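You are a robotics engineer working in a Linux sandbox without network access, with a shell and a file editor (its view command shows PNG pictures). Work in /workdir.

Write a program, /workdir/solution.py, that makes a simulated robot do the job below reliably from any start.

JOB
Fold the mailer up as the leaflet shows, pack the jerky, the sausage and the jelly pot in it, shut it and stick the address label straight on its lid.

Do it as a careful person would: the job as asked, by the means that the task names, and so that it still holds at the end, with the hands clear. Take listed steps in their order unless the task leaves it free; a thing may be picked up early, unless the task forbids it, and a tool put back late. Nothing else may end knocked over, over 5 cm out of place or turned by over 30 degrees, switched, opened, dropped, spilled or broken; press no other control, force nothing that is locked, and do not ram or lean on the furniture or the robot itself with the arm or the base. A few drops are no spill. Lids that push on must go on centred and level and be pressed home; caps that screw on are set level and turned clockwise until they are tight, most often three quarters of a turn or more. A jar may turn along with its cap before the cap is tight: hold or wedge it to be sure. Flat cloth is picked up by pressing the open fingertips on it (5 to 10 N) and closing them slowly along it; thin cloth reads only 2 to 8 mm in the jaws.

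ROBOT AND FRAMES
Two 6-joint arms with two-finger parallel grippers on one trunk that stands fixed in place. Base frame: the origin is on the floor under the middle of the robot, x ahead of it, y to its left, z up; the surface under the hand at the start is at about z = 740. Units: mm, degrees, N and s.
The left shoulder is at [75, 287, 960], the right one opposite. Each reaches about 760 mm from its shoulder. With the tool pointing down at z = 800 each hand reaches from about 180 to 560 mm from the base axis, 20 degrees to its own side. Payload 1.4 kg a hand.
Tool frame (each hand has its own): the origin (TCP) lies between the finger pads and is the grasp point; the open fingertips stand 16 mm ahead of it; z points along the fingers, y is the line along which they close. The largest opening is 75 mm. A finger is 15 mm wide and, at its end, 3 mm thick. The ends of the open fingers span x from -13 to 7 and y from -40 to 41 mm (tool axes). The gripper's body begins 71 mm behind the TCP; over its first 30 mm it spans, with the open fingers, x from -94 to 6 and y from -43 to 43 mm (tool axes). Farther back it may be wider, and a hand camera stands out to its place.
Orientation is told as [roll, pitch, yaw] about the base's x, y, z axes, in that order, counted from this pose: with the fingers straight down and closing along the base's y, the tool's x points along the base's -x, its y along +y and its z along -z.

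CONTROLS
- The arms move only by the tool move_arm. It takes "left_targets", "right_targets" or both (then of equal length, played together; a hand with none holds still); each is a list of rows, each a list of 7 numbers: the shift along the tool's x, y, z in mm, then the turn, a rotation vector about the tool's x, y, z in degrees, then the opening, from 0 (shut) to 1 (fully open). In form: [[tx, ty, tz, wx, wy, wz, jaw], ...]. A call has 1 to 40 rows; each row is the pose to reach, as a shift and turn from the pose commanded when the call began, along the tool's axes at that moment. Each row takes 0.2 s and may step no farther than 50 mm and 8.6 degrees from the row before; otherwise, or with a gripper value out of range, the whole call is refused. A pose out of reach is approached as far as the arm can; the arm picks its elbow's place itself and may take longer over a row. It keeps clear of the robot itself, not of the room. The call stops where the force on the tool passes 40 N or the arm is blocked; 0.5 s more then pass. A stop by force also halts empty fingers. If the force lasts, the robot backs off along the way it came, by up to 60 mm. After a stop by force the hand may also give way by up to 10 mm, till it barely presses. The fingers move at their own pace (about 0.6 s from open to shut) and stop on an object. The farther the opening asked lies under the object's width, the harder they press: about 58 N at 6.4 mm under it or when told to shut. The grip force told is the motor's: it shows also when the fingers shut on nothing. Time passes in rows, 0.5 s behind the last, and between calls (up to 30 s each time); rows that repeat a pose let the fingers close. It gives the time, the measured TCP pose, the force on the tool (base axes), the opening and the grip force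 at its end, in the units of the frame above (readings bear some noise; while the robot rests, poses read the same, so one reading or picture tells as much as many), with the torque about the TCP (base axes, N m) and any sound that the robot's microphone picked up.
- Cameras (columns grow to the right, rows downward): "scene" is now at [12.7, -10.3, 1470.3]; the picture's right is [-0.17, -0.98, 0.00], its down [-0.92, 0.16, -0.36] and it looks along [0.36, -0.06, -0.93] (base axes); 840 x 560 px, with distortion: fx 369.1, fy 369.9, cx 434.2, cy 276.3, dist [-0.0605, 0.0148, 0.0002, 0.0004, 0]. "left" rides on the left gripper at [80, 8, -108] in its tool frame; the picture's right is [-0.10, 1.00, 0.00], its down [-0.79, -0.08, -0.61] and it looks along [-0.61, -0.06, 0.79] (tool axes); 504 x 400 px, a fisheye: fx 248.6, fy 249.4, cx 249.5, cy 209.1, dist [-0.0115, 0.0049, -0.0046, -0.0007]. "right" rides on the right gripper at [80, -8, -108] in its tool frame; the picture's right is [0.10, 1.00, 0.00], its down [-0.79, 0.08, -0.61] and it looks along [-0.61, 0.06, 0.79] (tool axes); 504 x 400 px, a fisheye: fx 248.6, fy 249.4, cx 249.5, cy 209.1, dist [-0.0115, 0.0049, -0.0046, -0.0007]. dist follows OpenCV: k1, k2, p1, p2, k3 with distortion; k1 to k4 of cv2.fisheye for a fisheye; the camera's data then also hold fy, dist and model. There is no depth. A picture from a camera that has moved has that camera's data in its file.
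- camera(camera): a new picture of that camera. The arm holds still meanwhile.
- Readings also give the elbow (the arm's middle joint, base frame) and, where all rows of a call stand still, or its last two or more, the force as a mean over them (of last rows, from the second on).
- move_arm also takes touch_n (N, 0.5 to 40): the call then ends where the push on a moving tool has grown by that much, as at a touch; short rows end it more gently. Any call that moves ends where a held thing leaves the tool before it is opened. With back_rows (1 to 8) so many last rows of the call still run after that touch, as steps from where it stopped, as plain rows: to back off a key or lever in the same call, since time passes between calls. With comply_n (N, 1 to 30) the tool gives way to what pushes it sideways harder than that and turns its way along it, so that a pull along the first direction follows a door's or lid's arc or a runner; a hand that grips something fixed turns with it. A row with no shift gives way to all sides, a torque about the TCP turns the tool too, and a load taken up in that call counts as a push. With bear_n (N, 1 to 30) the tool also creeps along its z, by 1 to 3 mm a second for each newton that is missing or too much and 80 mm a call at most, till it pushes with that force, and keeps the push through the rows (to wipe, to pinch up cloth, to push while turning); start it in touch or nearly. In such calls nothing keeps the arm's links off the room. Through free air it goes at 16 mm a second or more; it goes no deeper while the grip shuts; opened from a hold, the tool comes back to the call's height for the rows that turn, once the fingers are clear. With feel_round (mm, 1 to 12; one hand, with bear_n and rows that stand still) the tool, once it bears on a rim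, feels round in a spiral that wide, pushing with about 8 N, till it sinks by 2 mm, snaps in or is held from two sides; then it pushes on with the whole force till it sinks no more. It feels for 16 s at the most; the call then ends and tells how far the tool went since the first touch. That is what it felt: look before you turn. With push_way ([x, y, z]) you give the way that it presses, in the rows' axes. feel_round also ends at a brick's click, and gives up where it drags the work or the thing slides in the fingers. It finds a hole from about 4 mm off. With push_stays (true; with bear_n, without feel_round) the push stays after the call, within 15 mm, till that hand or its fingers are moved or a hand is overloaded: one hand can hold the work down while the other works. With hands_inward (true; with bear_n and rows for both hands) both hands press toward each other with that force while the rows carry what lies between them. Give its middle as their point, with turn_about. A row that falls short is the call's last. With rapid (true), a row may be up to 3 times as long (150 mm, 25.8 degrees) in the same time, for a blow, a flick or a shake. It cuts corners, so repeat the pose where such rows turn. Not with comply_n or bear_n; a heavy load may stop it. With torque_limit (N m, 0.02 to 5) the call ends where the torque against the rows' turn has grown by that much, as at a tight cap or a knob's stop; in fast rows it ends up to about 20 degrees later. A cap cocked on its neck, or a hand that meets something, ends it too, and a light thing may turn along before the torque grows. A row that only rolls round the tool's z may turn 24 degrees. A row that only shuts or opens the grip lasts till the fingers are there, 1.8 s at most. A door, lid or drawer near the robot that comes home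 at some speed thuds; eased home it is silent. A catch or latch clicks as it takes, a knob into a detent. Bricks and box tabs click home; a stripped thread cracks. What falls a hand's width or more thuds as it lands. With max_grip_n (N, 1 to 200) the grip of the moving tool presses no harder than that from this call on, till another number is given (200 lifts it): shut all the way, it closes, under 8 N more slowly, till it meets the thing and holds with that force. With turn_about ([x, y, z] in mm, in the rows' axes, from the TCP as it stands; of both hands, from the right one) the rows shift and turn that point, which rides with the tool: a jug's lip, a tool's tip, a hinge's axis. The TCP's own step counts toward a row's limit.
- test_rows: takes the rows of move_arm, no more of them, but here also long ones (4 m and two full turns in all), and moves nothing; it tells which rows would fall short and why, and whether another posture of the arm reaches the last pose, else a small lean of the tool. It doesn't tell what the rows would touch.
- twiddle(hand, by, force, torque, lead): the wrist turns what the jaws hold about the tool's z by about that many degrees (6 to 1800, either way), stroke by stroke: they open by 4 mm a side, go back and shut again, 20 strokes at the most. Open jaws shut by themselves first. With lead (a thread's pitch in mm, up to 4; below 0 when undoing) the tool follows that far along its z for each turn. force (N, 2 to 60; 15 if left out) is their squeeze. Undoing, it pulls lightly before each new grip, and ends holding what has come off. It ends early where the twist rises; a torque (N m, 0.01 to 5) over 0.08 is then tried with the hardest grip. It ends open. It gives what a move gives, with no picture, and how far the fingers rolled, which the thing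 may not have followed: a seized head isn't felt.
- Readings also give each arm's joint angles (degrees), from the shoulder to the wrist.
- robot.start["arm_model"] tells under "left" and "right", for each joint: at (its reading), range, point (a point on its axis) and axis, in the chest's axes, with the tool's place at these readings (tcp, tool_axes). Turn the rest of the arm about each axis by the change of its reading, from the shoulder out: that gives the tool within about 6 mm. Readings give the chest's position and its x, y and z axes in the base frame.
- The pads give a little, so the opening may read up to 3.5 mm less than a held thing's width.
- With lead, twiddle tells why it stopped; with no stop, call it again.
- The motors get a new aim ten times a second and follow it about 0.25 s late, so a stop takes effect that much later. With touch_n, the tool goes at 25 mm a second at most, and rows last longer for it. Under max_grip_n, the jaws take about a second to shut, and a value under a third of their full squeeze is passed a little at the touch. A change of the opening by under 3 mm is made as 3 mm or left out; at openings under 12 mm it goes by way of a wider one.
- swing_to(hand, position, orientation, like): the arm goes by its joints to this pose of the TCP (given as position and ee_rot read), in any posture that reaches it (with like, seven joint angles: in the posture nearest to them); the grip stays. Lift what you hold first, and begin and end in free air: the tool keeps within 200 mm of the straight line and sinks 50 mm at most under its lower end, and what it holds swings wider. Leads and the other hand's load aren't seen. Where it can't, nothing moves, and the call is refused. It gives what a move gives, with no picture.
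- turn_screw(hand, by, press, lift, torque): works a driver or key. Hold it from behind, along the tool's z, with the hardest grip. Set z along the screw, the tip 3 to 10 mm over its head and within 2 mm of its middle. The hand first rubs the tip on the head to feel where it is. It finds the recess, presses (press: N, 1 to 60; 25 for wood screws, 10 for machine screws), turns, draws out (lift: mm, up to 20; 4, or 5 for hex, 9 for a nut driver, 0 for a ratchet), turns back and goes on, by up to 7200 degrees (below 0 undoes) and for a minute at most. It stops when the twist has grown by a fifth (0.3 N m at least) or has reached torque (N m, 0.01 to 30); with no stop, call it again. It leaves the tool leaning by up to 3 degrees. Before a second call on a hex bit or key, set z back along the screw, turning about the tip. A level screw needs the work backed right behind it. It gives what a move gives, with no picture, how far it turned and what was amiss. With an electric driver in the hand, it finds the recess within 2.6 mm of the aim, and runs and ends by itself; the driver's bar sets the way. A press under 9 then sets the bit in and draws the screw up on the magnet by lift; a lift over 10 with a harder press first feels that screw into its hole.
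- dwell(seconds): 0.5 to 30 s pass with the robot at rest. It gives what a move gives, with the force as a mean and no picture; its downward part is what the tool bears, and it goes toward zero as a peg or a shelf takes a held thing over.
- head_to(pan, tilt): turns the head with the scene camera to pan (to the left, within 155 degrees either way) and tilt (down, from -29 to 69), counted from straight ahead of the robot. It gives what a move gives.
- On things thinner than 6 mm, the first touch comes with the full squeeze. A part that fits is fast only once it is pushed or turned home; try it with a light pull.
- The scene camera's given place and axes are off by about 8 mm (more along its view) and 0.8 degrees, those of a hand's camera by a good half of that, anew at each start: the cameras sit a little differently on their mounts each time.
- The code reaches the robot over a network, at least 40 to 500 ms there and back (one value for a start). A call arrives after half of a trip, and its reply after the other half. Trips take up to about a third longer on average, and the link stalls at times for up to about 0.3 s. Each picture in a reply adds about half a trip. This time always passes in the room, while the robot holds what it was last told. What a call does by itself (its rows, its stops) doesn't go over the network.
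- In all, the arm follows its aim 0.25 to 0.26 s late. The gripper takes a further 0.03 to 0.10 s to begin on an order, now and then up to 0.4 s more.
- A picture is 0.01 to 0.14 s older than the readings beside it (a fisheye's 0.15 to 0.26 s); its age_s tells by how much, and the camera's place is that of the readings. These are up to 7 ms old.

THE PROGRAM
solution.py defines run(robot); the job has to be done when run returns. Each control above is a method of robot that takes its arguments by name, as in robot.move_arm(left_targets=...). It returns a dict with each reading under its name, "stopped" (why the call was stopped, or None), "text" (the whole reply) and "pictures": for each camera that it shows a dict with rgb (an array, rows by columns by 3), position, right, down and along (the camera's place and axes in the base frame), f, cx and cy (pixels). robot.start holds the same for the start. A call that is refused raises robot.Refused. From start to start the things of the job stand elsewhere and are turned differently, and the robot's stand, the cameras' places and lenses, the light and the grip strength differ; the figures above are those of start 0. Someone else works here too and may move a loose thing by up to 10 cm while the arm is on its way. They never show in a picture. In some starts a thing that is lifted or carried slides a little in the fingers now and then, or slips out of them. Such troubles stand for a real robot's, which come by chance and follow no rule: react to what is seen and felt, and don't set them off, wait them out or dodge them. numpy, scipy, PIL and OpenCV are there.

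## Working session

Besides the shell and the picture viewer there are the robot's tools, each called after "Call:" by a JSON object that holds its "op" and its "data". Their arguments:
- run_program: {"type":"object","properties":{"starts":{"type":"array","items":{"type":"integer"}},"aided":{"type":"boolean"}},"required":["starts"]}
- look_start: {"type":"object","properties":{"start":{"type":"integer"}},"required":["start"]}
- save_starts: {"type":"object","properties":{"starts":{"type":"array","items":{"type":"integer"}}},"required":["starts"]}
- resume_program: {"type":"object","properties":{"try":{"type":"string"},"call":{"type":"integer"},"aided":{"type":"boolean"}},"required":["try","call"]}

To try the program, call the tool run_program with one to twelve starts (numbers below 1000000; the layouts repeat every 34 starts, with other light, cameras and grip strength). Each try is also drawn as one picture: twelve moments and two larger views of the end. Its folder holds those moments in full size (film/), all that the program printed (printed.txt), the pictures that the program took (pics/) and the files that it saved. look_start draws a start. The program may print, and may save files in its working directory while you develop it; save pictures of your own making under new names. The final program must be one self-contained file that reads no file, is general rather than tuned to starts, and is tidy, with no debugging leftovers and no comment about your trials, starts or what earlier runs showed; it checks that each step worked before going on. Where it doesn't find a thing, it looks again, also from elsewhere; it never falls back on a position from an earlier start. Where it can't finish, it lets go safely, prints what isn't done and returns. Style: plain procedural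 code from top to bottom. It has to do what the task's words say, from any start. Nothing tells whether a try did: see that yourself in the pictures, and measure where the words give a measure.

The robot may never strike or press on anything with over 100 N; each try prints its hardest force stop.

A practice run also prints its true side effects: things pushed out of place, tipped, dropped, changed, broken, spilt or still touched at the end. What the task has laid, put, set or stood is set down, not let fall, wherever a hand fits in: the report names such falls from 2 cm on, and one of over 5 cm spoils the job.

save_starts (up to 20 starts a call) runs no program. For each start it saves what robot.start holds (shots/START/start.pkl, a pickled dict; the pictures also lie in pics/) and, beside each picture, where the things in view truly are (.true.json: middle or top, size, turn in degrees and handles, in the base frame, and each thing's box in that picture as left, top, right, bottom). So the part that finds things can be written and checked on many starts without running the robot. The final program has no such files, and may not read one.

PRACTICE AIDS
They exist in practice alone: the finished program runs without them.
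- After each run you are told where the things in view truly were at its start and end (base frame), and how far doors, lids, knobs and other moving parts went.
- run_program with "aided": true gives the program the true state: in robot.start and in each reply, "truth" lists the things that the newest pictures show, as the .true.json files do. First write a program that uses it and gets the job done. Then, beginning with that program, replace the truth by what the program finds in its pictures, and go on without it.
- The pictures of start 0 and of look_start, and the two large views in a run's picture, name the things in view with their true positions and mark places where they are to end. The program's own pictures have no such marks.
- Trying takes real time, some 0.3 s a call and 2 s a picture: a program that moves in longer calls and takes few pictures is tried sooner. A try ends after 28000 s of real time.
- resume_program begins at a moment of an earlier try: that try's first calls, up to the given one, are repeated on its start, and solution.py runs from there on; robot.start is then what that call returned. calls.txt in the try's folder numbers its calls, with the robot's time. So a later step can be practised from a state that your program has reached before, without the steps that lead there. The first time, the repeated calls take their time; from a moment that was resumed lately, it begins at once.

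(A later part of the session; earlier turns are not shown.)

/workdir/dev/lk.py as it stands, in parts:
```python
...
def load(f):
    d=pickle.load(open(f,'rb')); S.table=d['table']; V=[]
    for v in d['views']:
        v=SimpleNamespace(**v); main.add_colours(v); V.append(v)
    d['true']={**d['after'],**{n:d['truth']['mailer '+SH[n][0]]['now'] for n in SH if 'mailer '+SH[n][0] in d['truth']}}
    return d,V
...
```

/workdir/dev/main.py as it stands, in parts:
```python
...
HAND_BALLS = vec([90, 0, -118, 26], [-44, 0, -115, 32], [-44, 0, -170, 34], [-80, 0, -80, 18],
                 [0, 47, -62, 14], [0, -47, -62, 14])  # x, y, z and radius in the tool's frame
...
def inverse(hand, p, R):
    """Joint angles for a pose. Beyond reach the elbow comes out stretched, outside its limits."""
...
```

```bash
cd /workdir/dev; python - <<'E'
from clr import *
import pickle,re
B=pickle.load(open('probeB.pkl','rb'))
def room(p,R):
    x,y,z=(p+HAND_BALLS[:,:3]@R.T).T
    o=np.linalg.norm(np.clip([x-152,np.abs(y)-450,np.abs(z-848)-26],0,None),axis=0)-HAND_BALLS[:,3]; return o.min(),o.argmin()
rows=[(*room(p,R),p,R,g) for p,R,g in B]
for r,k,p,R,g in sorted(rows,key=lambda x:-x[0])[:28]+sorted(rows,key=lambda x:x[0])[:14]:
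    print(round(r),k,p.round(),'z',R[:,2].round(2).tolist(),'x',R[:,0].round(2).tolist(),g,inverse('left',p,R).round())
E
```

```text
55 5 [244. 356. 765.] z [-0.26, 0.66, -0.7] x [0.48, 0.72, 0.5] 0.0 [ 23.  40. 136.  39. 121. -81.]
55 3 [263. 275. 820.] z [-0.11, 0.75, -0.66] x [0.59, 0.58, 0.56] 1.0 [ 42.  36. 125.  60. 119. -70.]
54 3 [264. 244. 765.] z [-0.01, 0.0, -1.0] x [0.51, 0.86, -0.0] 0.0 [ 27.  11. 150.  19.  90. -94.]
51 3 [278. 154. 820.] z [0.28, -0.0, -0.96] x [0.44, 0.89, 0.13] 1.0 [ 51.   5. 143.  21. 103. -68.]
49 5 [259.   6. 790.] z [0.01, 0.01, -1.0] x [0.39, 0.92, 0.01] 0.0 [ 62.  36. 103.  42.  91. -51.]
49 5 [232. 154. 765.] z [-0.37, -0.11, -0.92] x [0.4, 0.88, -0.26] 1.0 [ 38.  25. 130.  38.  72. -81.]
49 5 [272. 174. 850.] z [0.33, 0.33, -0.89] x [0.34, 0.83, 0.44] 1.0 [ 57.  13. 132.  41. 117. -57.]
48 5 [254.  48. 765.] z [-0.06, 0.09, -0.99] x [0.37, 0.92, 0.07] 1.0 [ 59.  38. 108.  41.  90. -53.]
46 5 [198. 378. 850.] z [-0.22, -0.31, -0.92] x [-0.76, 0.65, -0.03] 0.0 [-26.   7. 132.  61.  80. -69.]
42 4 [244. 201. 850.] z [0.05, -0.45, -0.89] x [0.26, -0.86, 0.45] 0.0 [ -5. -10. 155.  34.  63. 101.]
41 5 [245.  27. 765.] z [-0.11, 0.06, -0.99] x [0.28, 0.96, 0.03] 0.0 [ 60.  40. 103.  43.  86. -47.]
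40 0 [222. 289. 820.] z [-0.02, 0.05, -1.0] x [-0.97, 0.23, 0.03] 1.0 [  8.   0. 144.  37.  93.  -5.]
40 0 [221. 197. 850.] z [-0.03, -0.66, -0.75] x [-1.0, 0.02, 0.02] 1.0 [ -1.   3. 145.  35.  49.  -3.]
38 5 [262. 244. 765.] z [0.24, -0.08, -0.97] x [0.24, 0.97, -0.02] 1.0 [ 29.   5. 162.  -1.  93. -75.]
37 4 [213. 352. 820.] z [-0.38, -0.19, -0.91] x [0.43, -0.9, 0.0] 0.0 [-32.  14. 135.  56.  92.  84.]
37 4 [240. 303. 765.] z [-0.13, -0.18, -0.97] x [0.24, -0.96, 0.15] 1.0 [-22.  17. 148.  27.  83.  81.]
37 5 [253. 380. 850.] z [0.16, 0.61, -0.77] x [0.17, 0.75, 0.64] 0.0 [ 19.  -0. 156.  28. 129. -83.]
36 5 [248. 346. 765.] z [0.0, 0.0, -1.0] x [0.25, 0.97, 0.0] 0.0 [  -1.    6.  157.   17.   90. -105.]
36 5 [247. 102. 765.] z [-0.01, -0.13, -0.99] x [0.24, 0.96, -0.13] 1.0 [ 51.  22. 133.  20.  85. -53.]
36 4 [248. 292. 765.] z [0.01, -0.07, -1.0] x [0.25, -0.97, 0.07] 0.0 [-15.   8. 156.  16.  86.  90.]
36 1 [270. 192. 790.] z [0.36, -0.05, -0.93] x [0.28, 0.96, 0.05] 0.0 [ 46.   3. 157.   2. 103. -63.]
35 5 [253.  25. 820.] z [0.14, -0.1, -0.99] x [0.38, 0.93, -0.04] 1.0 [ 63.  22. 117.  32.  95. -49.]
35 0 [198. 161. 850.] z [-0.25, -0.5, -0.83] x [-0.75, 0.64, -0.15] 1.0 [ 22.   3. 139.  42.  56. -22.]
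34 5 [256. 190. 765.] z [0.17, 0.06, -0.98] x [0.21, 0.97, 0.1] 0.0 [ 46.  16. 147.  13. 100. -57.]
33 3 [230. 381. 820.] z [-0.12, -0.08, -0.99] x [0.54, -0.84, 0.0] 1.0 [-38.   3. 142.  43.  91.  84.]
33 5 [232. 159. 765.] z [-0.2, -0.37, -0.91] x [0.2, 0.89, -0.4] 0.0 [ 31.  14. 145.  19.  65. -72.]
33 5 [240. 221. 820.] z [0.0, -0.0, -1.0] x [0.47, 0.88, -0.0] 0.0 [ 36.  -3. 147.  36.  90. -82.]
33 5 [191. 160. 850.] z [0.07, -0.23, -0.97] x [-0.9, 0.41, -0.16] 1.0 [ 37. -11. 146.  35.  82.  12.]
-26 0 [240. 310. 790.] z [0.42, 0.35, -0.84] x [-0.83, 0.52, -0.2] 0.0 [ 26.  -2. 164.   3. 120.  -7.]
-25 0 [231. 348. 765.] z [0.25, 0.17, -0.95] x [-0.63, 0.78, -0.02] 1.0 [  5.   2. 166.  -2. 101. -47.]
-25 0 [188. 446. 765.] z [0.06, 0.58, -0.81] x [-0.94, 0.31, 0.16] 0.0 [-13.  17. 165. -15. 124. -38.]
-23 0 [235. 322. 790.] z [0.41, 0.6, -0.69] x [-0.79, 0.61, 0.07] 0.0 [ 36.  17. 158.   8. 137.  -2.]
-23 0 [208. 103. 765.] z [0.05, 0.04, -1.0] x [-0.8, -0.59, -0.06] 1.0 [ 45.  18. 140.  22.  94.  82.]
-23 0 [211. 298. 765.] z [0.06, 0.05, -1.0] x [-0.98, -0.17, -0.06] 1.0 [  1.   6. 156.  15.  93.  10.]
-22 0 [203. 372. 765.] z [0.03, -0.06, -1.0] x [-0.87, 0.49, -0.06] 0.0 [-19.   7. 155.  18.  86. -48.]
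-22 0 [208. 360. 790.] z [0.25, -0.13, -0.96] x [-0.88, 0.37, -0.28] 1.0 [-24. -10. 161.  18.  77. -46.]
-22 0 [200. 119. 790.] z [0.26, -0.1, -0.96] x [-0.94, 0.2, -0.28] 0.0 [ 51.   4. 149.  13.  98.  38.]
-21 0 [213. 170. 765.] z [-0.0, 0.07, -1.0] x [-0.68, -0.73, -0.05] 0.0 [ 31.  13. 148.  22.  93.  78.]
-21 0 [204.   6. 765.] z [-0.01, -0.08, -1.0] x [-0.84, 0.54, -0.04] 0.0 [ 59.  34. 113.  29.  87.  26.]
-20 0 [224. -13. 765.] z [0.11, 0.06, -0.99] x [-0.63, 0.78, -0.03] 1.0 [64. 42. 99. 39. 97. 13.]
-20 0 [184.  53. 850.] z [0.56, 0.38, -0.74] x [-0.77, -0.09, -0.63] 0.0 [ 78.  23. 113.  63. 129.  98.]
-20 0 [184. 245. 765.] z [-0.02, 0.42, -0.91] x [-0.98, 0.15, 0.09] 1.0 [ 38.  22. 144.  31. 109.  30.]
```

```bash
cd /workdir/dev; cat > t48.py <<'E'
from clr import *
import pickle
B=pickle.load(open('probeB.pkl','rb')); P=np.array([b[0] for b in B]); Rs=np.array([b[1] for b in B]); G=np.array([b[2] for b in B])
def res(v,soft=0):
    m=v[4:].reshape(-1,4); b=np.vstack([m,m*(1,-1,1,1)]); W=P[:,None]+np.einsum('nij,kj->nki',Rs,b[:,:3]); q=np.stack([W[...,0]-v[0],np.abs(W[...,1])-v[1],np.abs(W[...,2]-v[2])-abs(v[3])],-1)
    d=np.linalg.norm(q.clip(0),axis=-1)+q.max(-1).clip(None,0)-b[:,3]; m=d.min(1)
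    return m if not soft else m-soft*np.log(np.exp(-(d-m[:,None])/soft).sum(1))
rng=np.random.default_rng(1); out=[]
for n in (2,3,4):
  best=None
  for it in range(16):
    v=np.r_[152,450,848,26,np.array([[-75,45,-85,30],[0,47,-62,30],[-44,0,-170,45],[0,30,-10,30]])[:n].ravel()]; v0=v.copy(); v=v+rng.normal(0,10,len(v))
    w=np.r_[10,.1,.1,.1,[.03]*(4*n)]
    for soft in (5,1.5,.3):
        v=least_squares(lambda v:np.r_[res(v,soft),(v-v0)*w],v,loss='linear',max_nfev=50).x
    r=res(v); c=np.sqrt((r**2).mean())
    if not best or c<best[0]: best=(c,v,r)
  c,v,r=best; print(n,c,np.percentile(r,[0,5,50,95,100]),v[:4],v[4:].reshape(-1,4).round())
E
python t48.py
```

```text
2 7.672087361890074 [-22.2 -11.5   0.4  11.8  37.8] [151.8 415.1 828.6  30.4] [[ -31.  -19.  -53.   65.]
 [  90.  -13. -124.   20.]]
3 5.999600317615063 [-13.7  -9.1  -0.    9.3  30.5] [152.1 415.4 829.6 -17.2] [[ -32.   24.  -54.   63.]
 [  93.   51.  -20.   -7.]
 [  80.    4. -121.   33.]]
4 4.068958304635666 [-11.7  -6.5  -0.1   6.4  15.8] [151.9 434.7 823.9  33.3] [[ -77.   37.  -67.   41.]
 [  -6.   46.  -51.   31.]
 [  94.  -16. -121.   17.]
 [  82.   22.   11.  -20.]]
```

```bash
cd /workdir; wc -l src/*.py
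```

```text
  361 src/1_core.py
  522 src/2_vision.py
  317 src/3_room.py
  395 src/4_fold.py
   61 src/5_pack.py
  199 src/6_close.py
  186 src/7_label.py
   51 src/9_run.py
 2092 total
```

```bash
cd /workdir; cat src/1_core.py
```

```text
"""Fold a mailer from its flat blank, pack three foods in it, shut it and label it.

The arms and cameras are first calibrated on the flat blank. From then on a jointed model of the
card is fitted to the pictures before and after each step. Units: mm, degrees, N.
A pose is (TCP position, tool axes as columns, jaw gap), where None keeps what is commanded.
Mailer axes: origin on the table under the middle of the floor, x to its right, y to its lid.
"""
from contextlib import suppress
from itertools import product
from types import SimpleNamespace

import cv2
import numpy as np
from scipy.ndimage import map_coordinates
from scipy.optimize import least_squares
from scipy.spatial.transform import Rotation

S = SimpleNamespace()  # all that is known about the robot and the things
X, Y, Z = np.eye(3)
TABLE_Z = 740.0
SIDE = {'left': 1, 'right': -1}
OTHER = {'left': 'right', 'right': 'left'}


class Failure(Exception):
    """A step cannot be done."""


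# ---------------------------------------------------------------- geometry

def vec(*values):
    return np.array(values, float)


def unit(v):
    return v / np.linalg.norm(v, axis=-1, keepdims=True)


def cos_sin(angle):
    return np.cos(np.radians(angle)), np.sin(np.radians(angle))


def wrap(angle):
    return (angle + 180) % 360 - 180


def rot(axis, angle):
    x, y, z = axis
    c, s = cos_sin(angle)
    k = np.array([[0, -z, y], [z, 0, -x], [-y, x, 0]])
    return np.eye(3) + s * k + (1 - c) * k @ k


def from_turn(turn):
    return Rotation.from_rotvec(turn, degrees=True).as_matrix()


def to_turn(R):
    return Rotation.from_matrix(R).as_rotvec(degrees=True)


def frame(z, x):
    """Tool axes with the fingers along z and the camera's side toward x."""
    z = unit(z)
    x = unit(x - z * (x @ z))
    return np.column_stack([x, np.cross(z, x), z])


def tilted(way, tilt, camera_side):
    """Tool axes that point down, with the fingertips leading toward `way` by `tilt`."""
    c, s = cos_sin(tilt)
    return frame(way * s - Z * c, camera_side * (1, 1, 0))


def tip(point, R, gap=None, x=0, y=0):
    """The pose that puts the spot (x, y) of the fingertips' plane at `point`."""
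    return point - R @ vec(x, y, TIP[2]), R, gap


def against(point, normal, R):
    """The pose whose shut fingertips touch a panel's middle plane at `point`, pushing along `normal`."""
    return tip(point - normal * (1.5 + np.abs(normal @ R) @ (6.5, 3, 0)), R, 0)


# ---------------------------------------------------------------- arms

DOWN = np.diag([-1.0, 1, -1])
TIP = vec(0, 0, 16)
OPEN = 75
LIMITS = vec([-148, 173], [-88, 118], [40, 175], [-88, 88], [2, 178], [-118, 118])
STIFFNESS = vec(80, 80, 80, 10, 10, 10)  # N m / rad
LEVERS = vec(.5, .5, .45, .25, .18, .06)  # about the longest lever of the fingertips at each joint, m
SAG = vec(0, 1.8, 0, 3.5, 4.5, 4.5)  # unread bend of each joint per metre of the hand's lever
HAND_BALLS = vec([90, 0, -118, 26], [-44, 0, -115, 32], [-44, 0, -170, 34], [-80, 0, -80, 18],
                 [0, 47, -62, 14], [0, -47, -62, 14])  # x, y, z and radius in the tool's frame
# An arm's errors: six joint offsets, a shift of the whole arm, shift and turn of its camera.
ARM_SPREAD = vec(1, 1, 1, 3, 3, 3, 15, 6, 5, 5, 5, 5, .5, .5, .5)


def shoulder(hand):
    return vec(60, 300 * SIDE[hand], 960)


def forward(hand, q):
    """TCP position, tool axes and Jacobian (per radian, in metres) at these joint angles."""
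    s = SIDE[hand]
    links = ((-s * Z, q[0], (20, 0, 0)), (Y, q[1], (0, 0, 264)), (Y, q[2] - 90, (245, 0, 60)),
             (Y, q[3] - 90, (0, 0, -74)), (s * X, q[4] - 90, (0, 0, 0)), (s * Z, q[5], (-44, 0, -166.3)))
    p, R, points, axes = shoulder(hand), np.eye(3), [], []
    for axis, angle, link in links:
        points.append(p)
        axes.append(R @ axis)
        R = R @ rot(axis, angle)
        p = p + R @ link
    return p, R @ DOWN, np.hstack([np.cross(axes, p - points) / 1000, axes]).T


def inverse(hand, p, R):
    """Joint angles for a pose. Beyond reach the elbow comes out stretched, outside its limits."""
    s = SIDE[hand]
    d = p - R @ vec(44, 0, 166.3) - shoulder(hand)
    bearing = np.degrees(np.arctan2(d[1], d[0]))
    m = rot(Z, -bearing) @ R @ DOWN
    pitch, roll = np.degrees(np.arctan2([m[0, 2], m[1, 0]], [m[2, 2], m[1, 1]]))
    swing = np.degrees(np.arcsin(np.clip(-m[1, 2], -1, 1)))
    wrist = vec(np.hypot(d[0], d[1]) - 20, 0, d[2]) + rot(Y, pitch) @ vec(0, 0, 74)
    upper, fore = 264, np.hypot(245, 60)
    bend = np.arccos(np.clip((wrist @ wrist - upper ** 2 - fore ** 2) / (2 * upper * fore), -1, 1))
    lift = np.degrees(np.arctan2(wrist[0], wrist[2]) - np.arctan2(fore * np.sin(bend), upper + fore * np.cos(bend)))
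    elbow = np.degrees(bend + np.arctan2(60, 245))
    return vec(-s * bearing, lift, elbow, wrap(pitch - lift - elbow + 180), 90 + s * swing, s * roll)


def torques(R, jacobian, force, at):
    return jacobian.T @ np.r_[force, np.cross(R @ at / 1000, force)]


def joint_error(hand, q, errors):
    _, R, jacobian = forward(hand, q)
    return errors[:6] + SAG * torques(R, jacobian, -Z, vec(-20, 0, -90))


def true_pose(hand, q, errors):
    """Where the tool truly is when its motors read q."""
    p, R, _ = forward(hand, q + joint_error(hand, q, errors))
    return p + errors[6:9], R


def true_joints(hand, pose):
    return inverse(hand, pose[0] - S.errors[hand][6:9], pose[1])


def motor_joints(hand, pose):
    q = true_joints(hand, pose)
    return q - joint_error(hand, q, S.errors[hand])


def reachable(hand, pose):
    """The pose itself, or else the one within the joints' limits that turns the tool least about its fingertips."""
    p, R, gap = pose
    q, low, high = motor_joints(hand, pose), LIMITS[:, 0] + 1, LIMITS[:, 1] - 1
    if np.all((low <= q) & (q <= high)):
        return pose

    def miss(q):
        at, axes = true_pose(hand, q, S.errors[hand])
        return np.r_[at + axes @ TIP - p - R @ TIP, .4 * to_turn(R.T @ axes)]

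    q = least_squares(miss, q.clip(low + 1, high - 1), bounds=(low, high), ftol=1e-3).x
    return *true_pose(hand, q, S.errors[hand]), gap


def margin(hand, pose):
    """How far the nearest joint stays from its limit; below zero the pose is out of reach."""
    q = true_joints(hand, pose)
    q = np.array([q, q - S.errors[hand][:6]])
    return min((q - LIMITS[:, 0]).min(), (LIMITS[:, 1] - q).min())


def ease(hand, pose):
    """The lesser of the joints' margin and the hand's room from the shelf that carries the arms."""
    p, R, _ = forward(hand, motor_joints(hand, pose))
    x, y, z = (p + HAND_BALLS[:, :3] @ R.T).T
    outside = np.linalg.norm(np.clip([x - 152, np.abs(y) - 450, np.abs(z - 848) - 26], 0, None), axis=0)
    return min(margin(hand, pose), (outside - HAND_BALLS[:, 3]).min() - 15)


def read_pose(hand):
    turn = Rotation.from_euler('xyz', S.reply[hand + '_ee_rot'], degrees=True)
    return vec(*S.reply[hand + '_position']), turn.as_matrix() @ DOWN


def read_joints(hand):
    return inverse(hand, *read_pose(hand))


def jaw_gap(hand):
    return S.reply[hand + '_finger_gap']


def where(hand, at=TIP):
    """The true place of a point of the tool."""
    p, R = true_pose(hand, read_joints(hand), S.errors[hand])
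    return p + R @ at


def commanded(hand):
    p, R, gap = S.command[hand]
    return *true_pose(hand, inverse(hand, p, R), S.errors[hand]), gap


def lean(hand, pose, force, at=TIP):
    """The pose to command so that the soft arm stands at `pose` and pushes with `force`."""
    q = true_joints(hand, reachable(hand, pose))
    _, R, jacobian = forward(hand, q)
    p, R, _ = forward(hand, q + np.degrees(torques(R, jacobian, force, at) / STIFFNESS))
    return p + S.errors[hand][6:9], R, pose[2]


def felt(hand, at=TIP):
    """The force that the tool exerts, from how far the joints trail their command."""
    q = read_joints(hand)
    _, R, jacobian = forward(hand, q)
    weight = 1 / vec(.7, 1, 1, .1, .1, .1)
    per_newton = np.column_stack([torques(R, jacobian, axis, at) for axis in (X, Y, Z)])
    load = STIFFNESS * np.radians(inverse(hand, *S.command[hand][:2]) - q)
    return np.linalg.lstsq(per_newton * weight[:, None], load * weight, rcond=None)[0]


def call(control, **arguments):
    try:
        reply = getattr(S.robot, control)(**arguments)
    except S.robot.Refused as refusal:
        raise Failure(f'{control} was refused: {refusal}') from refusal
    if 'left_position' in reply:
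        S.reply = {key: value for key, value in reply.items() if key != 'pictures'}
    S.clicks += str(reply.get('heard')).count('click')
    return reply


def dwell(seconds):
    call('dwell', seconds=seconds)


def rows_between(hand, start, goal, count):
    """Motor poses at even steps of a straight move."""
    (p, R, gap), twist = start, to_turn(start[1].T @ goal[1])
    poses = [(p + (goal[0] - p) * share, R @ from_turn(twist * share), gap + (goal[2] - gap) * share)
             for share in np.linspace(0, 1, count + 1)]
    return [(*forward(hand, motor_joints(hand, reachable(hand, pose)))[:2], pose[2]) for pose in poses]


def steps_needed(start, goal, step, turn):
    return max(np.linalg.norm(goal[0] - start[0]) / step, np.linalg.norm(to_turn(start[1].T @ goal[1])) / turn)


def cut_into_rows(paths, step, turn):
    """Rows for the hands' paths, played together, each with the number of its way point."""
    now, rows = {hand: commanded(hand) for hand in paths}, []
    for number, goals in enumerate(zip(*paths.values())):
        goal = {hand: reachable(hand, [old if new is None else new for old, new in zip(now[hand], pose)])
                for hand, pose in zip(paths, goals)}
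        fewest = int(max(steps_needed(now[hand], goal[hand], step, turn) for hand in paths)) + 1
        for count in (fewest, fewest + 1, 2 * fewest + 1, 6 * fewest):
            legs = [rows_between(hand, now[hand], goal[hand], count) for hand in paths]
            if max(steps_needed(a, b, 49, 8.4) for leg in legs for a, b in zip(leg, leg[1:])) < 1:
                break
        rows += [(number, dict(zip(paths, row))) for row in list(zip(*legs))[1:]]
        now = goal
    return rows


def send(rows, options):
    """One move_arm call; tells why it ended early, or None."""
    targets = {}
    for hand in rows[0]:
        p0, R0, _ = S.command[hand]
        targets[hand + '_targets'] = [[*(R0.T @ (p - p0)).tolist(), *to_turn(R0.T @ R).tolist(),
                                       float(np.clip(gap / OPEN, 0, 1))] for p, R, gap in (row[hand] for row in rows)]
    reply = call('move_arm', **targets, **options)
    S.command.update(rows[-1])
    short = any('out of reach' in key for key in reply)
    for hand in SIDE if reply['stopped'] else rows[0] if short else ():
        S.command[hand] = (*read_pose(hand), S.command[hand][2])
        S.adrift.add(hand)
    return reply['stopped'] or ('out of reach' if short else None)


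def move_hands(paths, step=30, turn=8, **options):
    """Take one or both hands through their way points; tells why they stopped early, or None."""
    resting = {hand: [commanded(hand)] for hand in SIDE if hand not in paths}
    for _ in range(3):
        rows, stop = cut_into_rows(paths, step, turn), None
        while rows and not stop:
            batch, rows = rows[:40], rows[40:]
            stop = send([row for _, row in batch], options)
        if stop and resting:  # a stop also takes the push off a hand that holds the card down
            send([row for _, row in cut_into_rows(resting, 10, turn)], {})
        if not stop or 'left the tool' not in stop:
            break
        # Card that slides between the jaws is reported as a lost load: go on from that row.
        reached = min(batch, key=lambda item: sum(
            np.linalg.norm(p - S.command[hand][0]) + abs(gap - jaw_gap(hand)) for hand, (p, _, gap) in item[1].items()))
        paths = {hand: path[reached[0]:] for hand, path in paths.items()}
    return stop


def move(hand, *poses, **options):
    return move_hands({hand: list(poses)}, **options)


def jaws(hand, gap, force=200):
    move(hand, (None, None, gap), max_grip_n=force)


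def follow(hand, poses, limit):
    """Push something along: overshoot each pose by as much as the joints give way just then, up to `limit` N."""
    for pose in poses:
        give = inverse(hand, *S.command[hand][:2]) - read_joints(hand)
        most = 1 + np.degrees(limit * LEVERS / STIFFNESS)
        p, R, _ = forward(hand, true_joints(hand, reachable(hand, pose)) + give / max(1, np.abs(give / most).max()))
        move(hand, (p + S.errors[hand][6:9], R, pose[2]), step=15)


def lift_off(*hands, height=100):
    """Take the push off these hands where they stand, and raise them."""
    poses = {hand: true_pose(hand, read_joints(hand), S.errors[hand]) for hand in hands}
    move_hands({hand: [(p + 3 * Z, R, None), (p + height * Z, R, None)] for hand, (p, R) in poses.items()}, step=20)


def travel(hand, goal, height=0):
    """A long move, by the joints, with the fingertips no lower than at either end or than `height`."""
    goal = reachable(hand, goal)
    for _ in range(2):
        start, path = commanded(hand), []
        lowest = max(TABLE_Z + height, min((p + R @ TIP)[2] for p, R, _ in (start, goal)))
        q0, q1 = true_joints(hand, start), true_joints(hand, goal)
        for q in np.linspace(q0, q1, int(np.abs(q1 - q0).max() / 6) + 2):
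            p, R, _ = forward(hand, q)
            p = p + S.errors[hand][6:9]
            path.append((p + Z * max(0, lowest - (p + R @ TIP)[2]), R, None))
        stop = move(hand, *path, goal, step=45)
        if not stop or np.linalg.norm(where(hand) - goal[0] - goal[1] @ TIP) < 25:
            return
        lift_off(hand, height=50)
    raise Failure(f'the {hand} hand could not get there: {stop}')


def park(*hands):
    """Put the open hands aside, where their cameras see the middle of the table."""
    for hand in hands:
        outward = unit(vec(-.2, SIDE[hand], 0))
        travel(hand, tip(vec(350, 350 * SIDE[hand], 965), tilted(-outward, 30, outward), OPEN))
        if hand in S.adrift:  # after a stop the command is known only roughly: name it outright
            p, R, _ = S.command[hand]
            call('swing_to', hand=hand, position=p.tolist(),
                 orientation=Rotation.from_matrix(R @ DOWN).as_euler('xyz', degrees=True).tolist(),
                 like=np.insert(inverse(hand, p, R), 2, 0).tolist())
            S.adrift.discard(hand)
```

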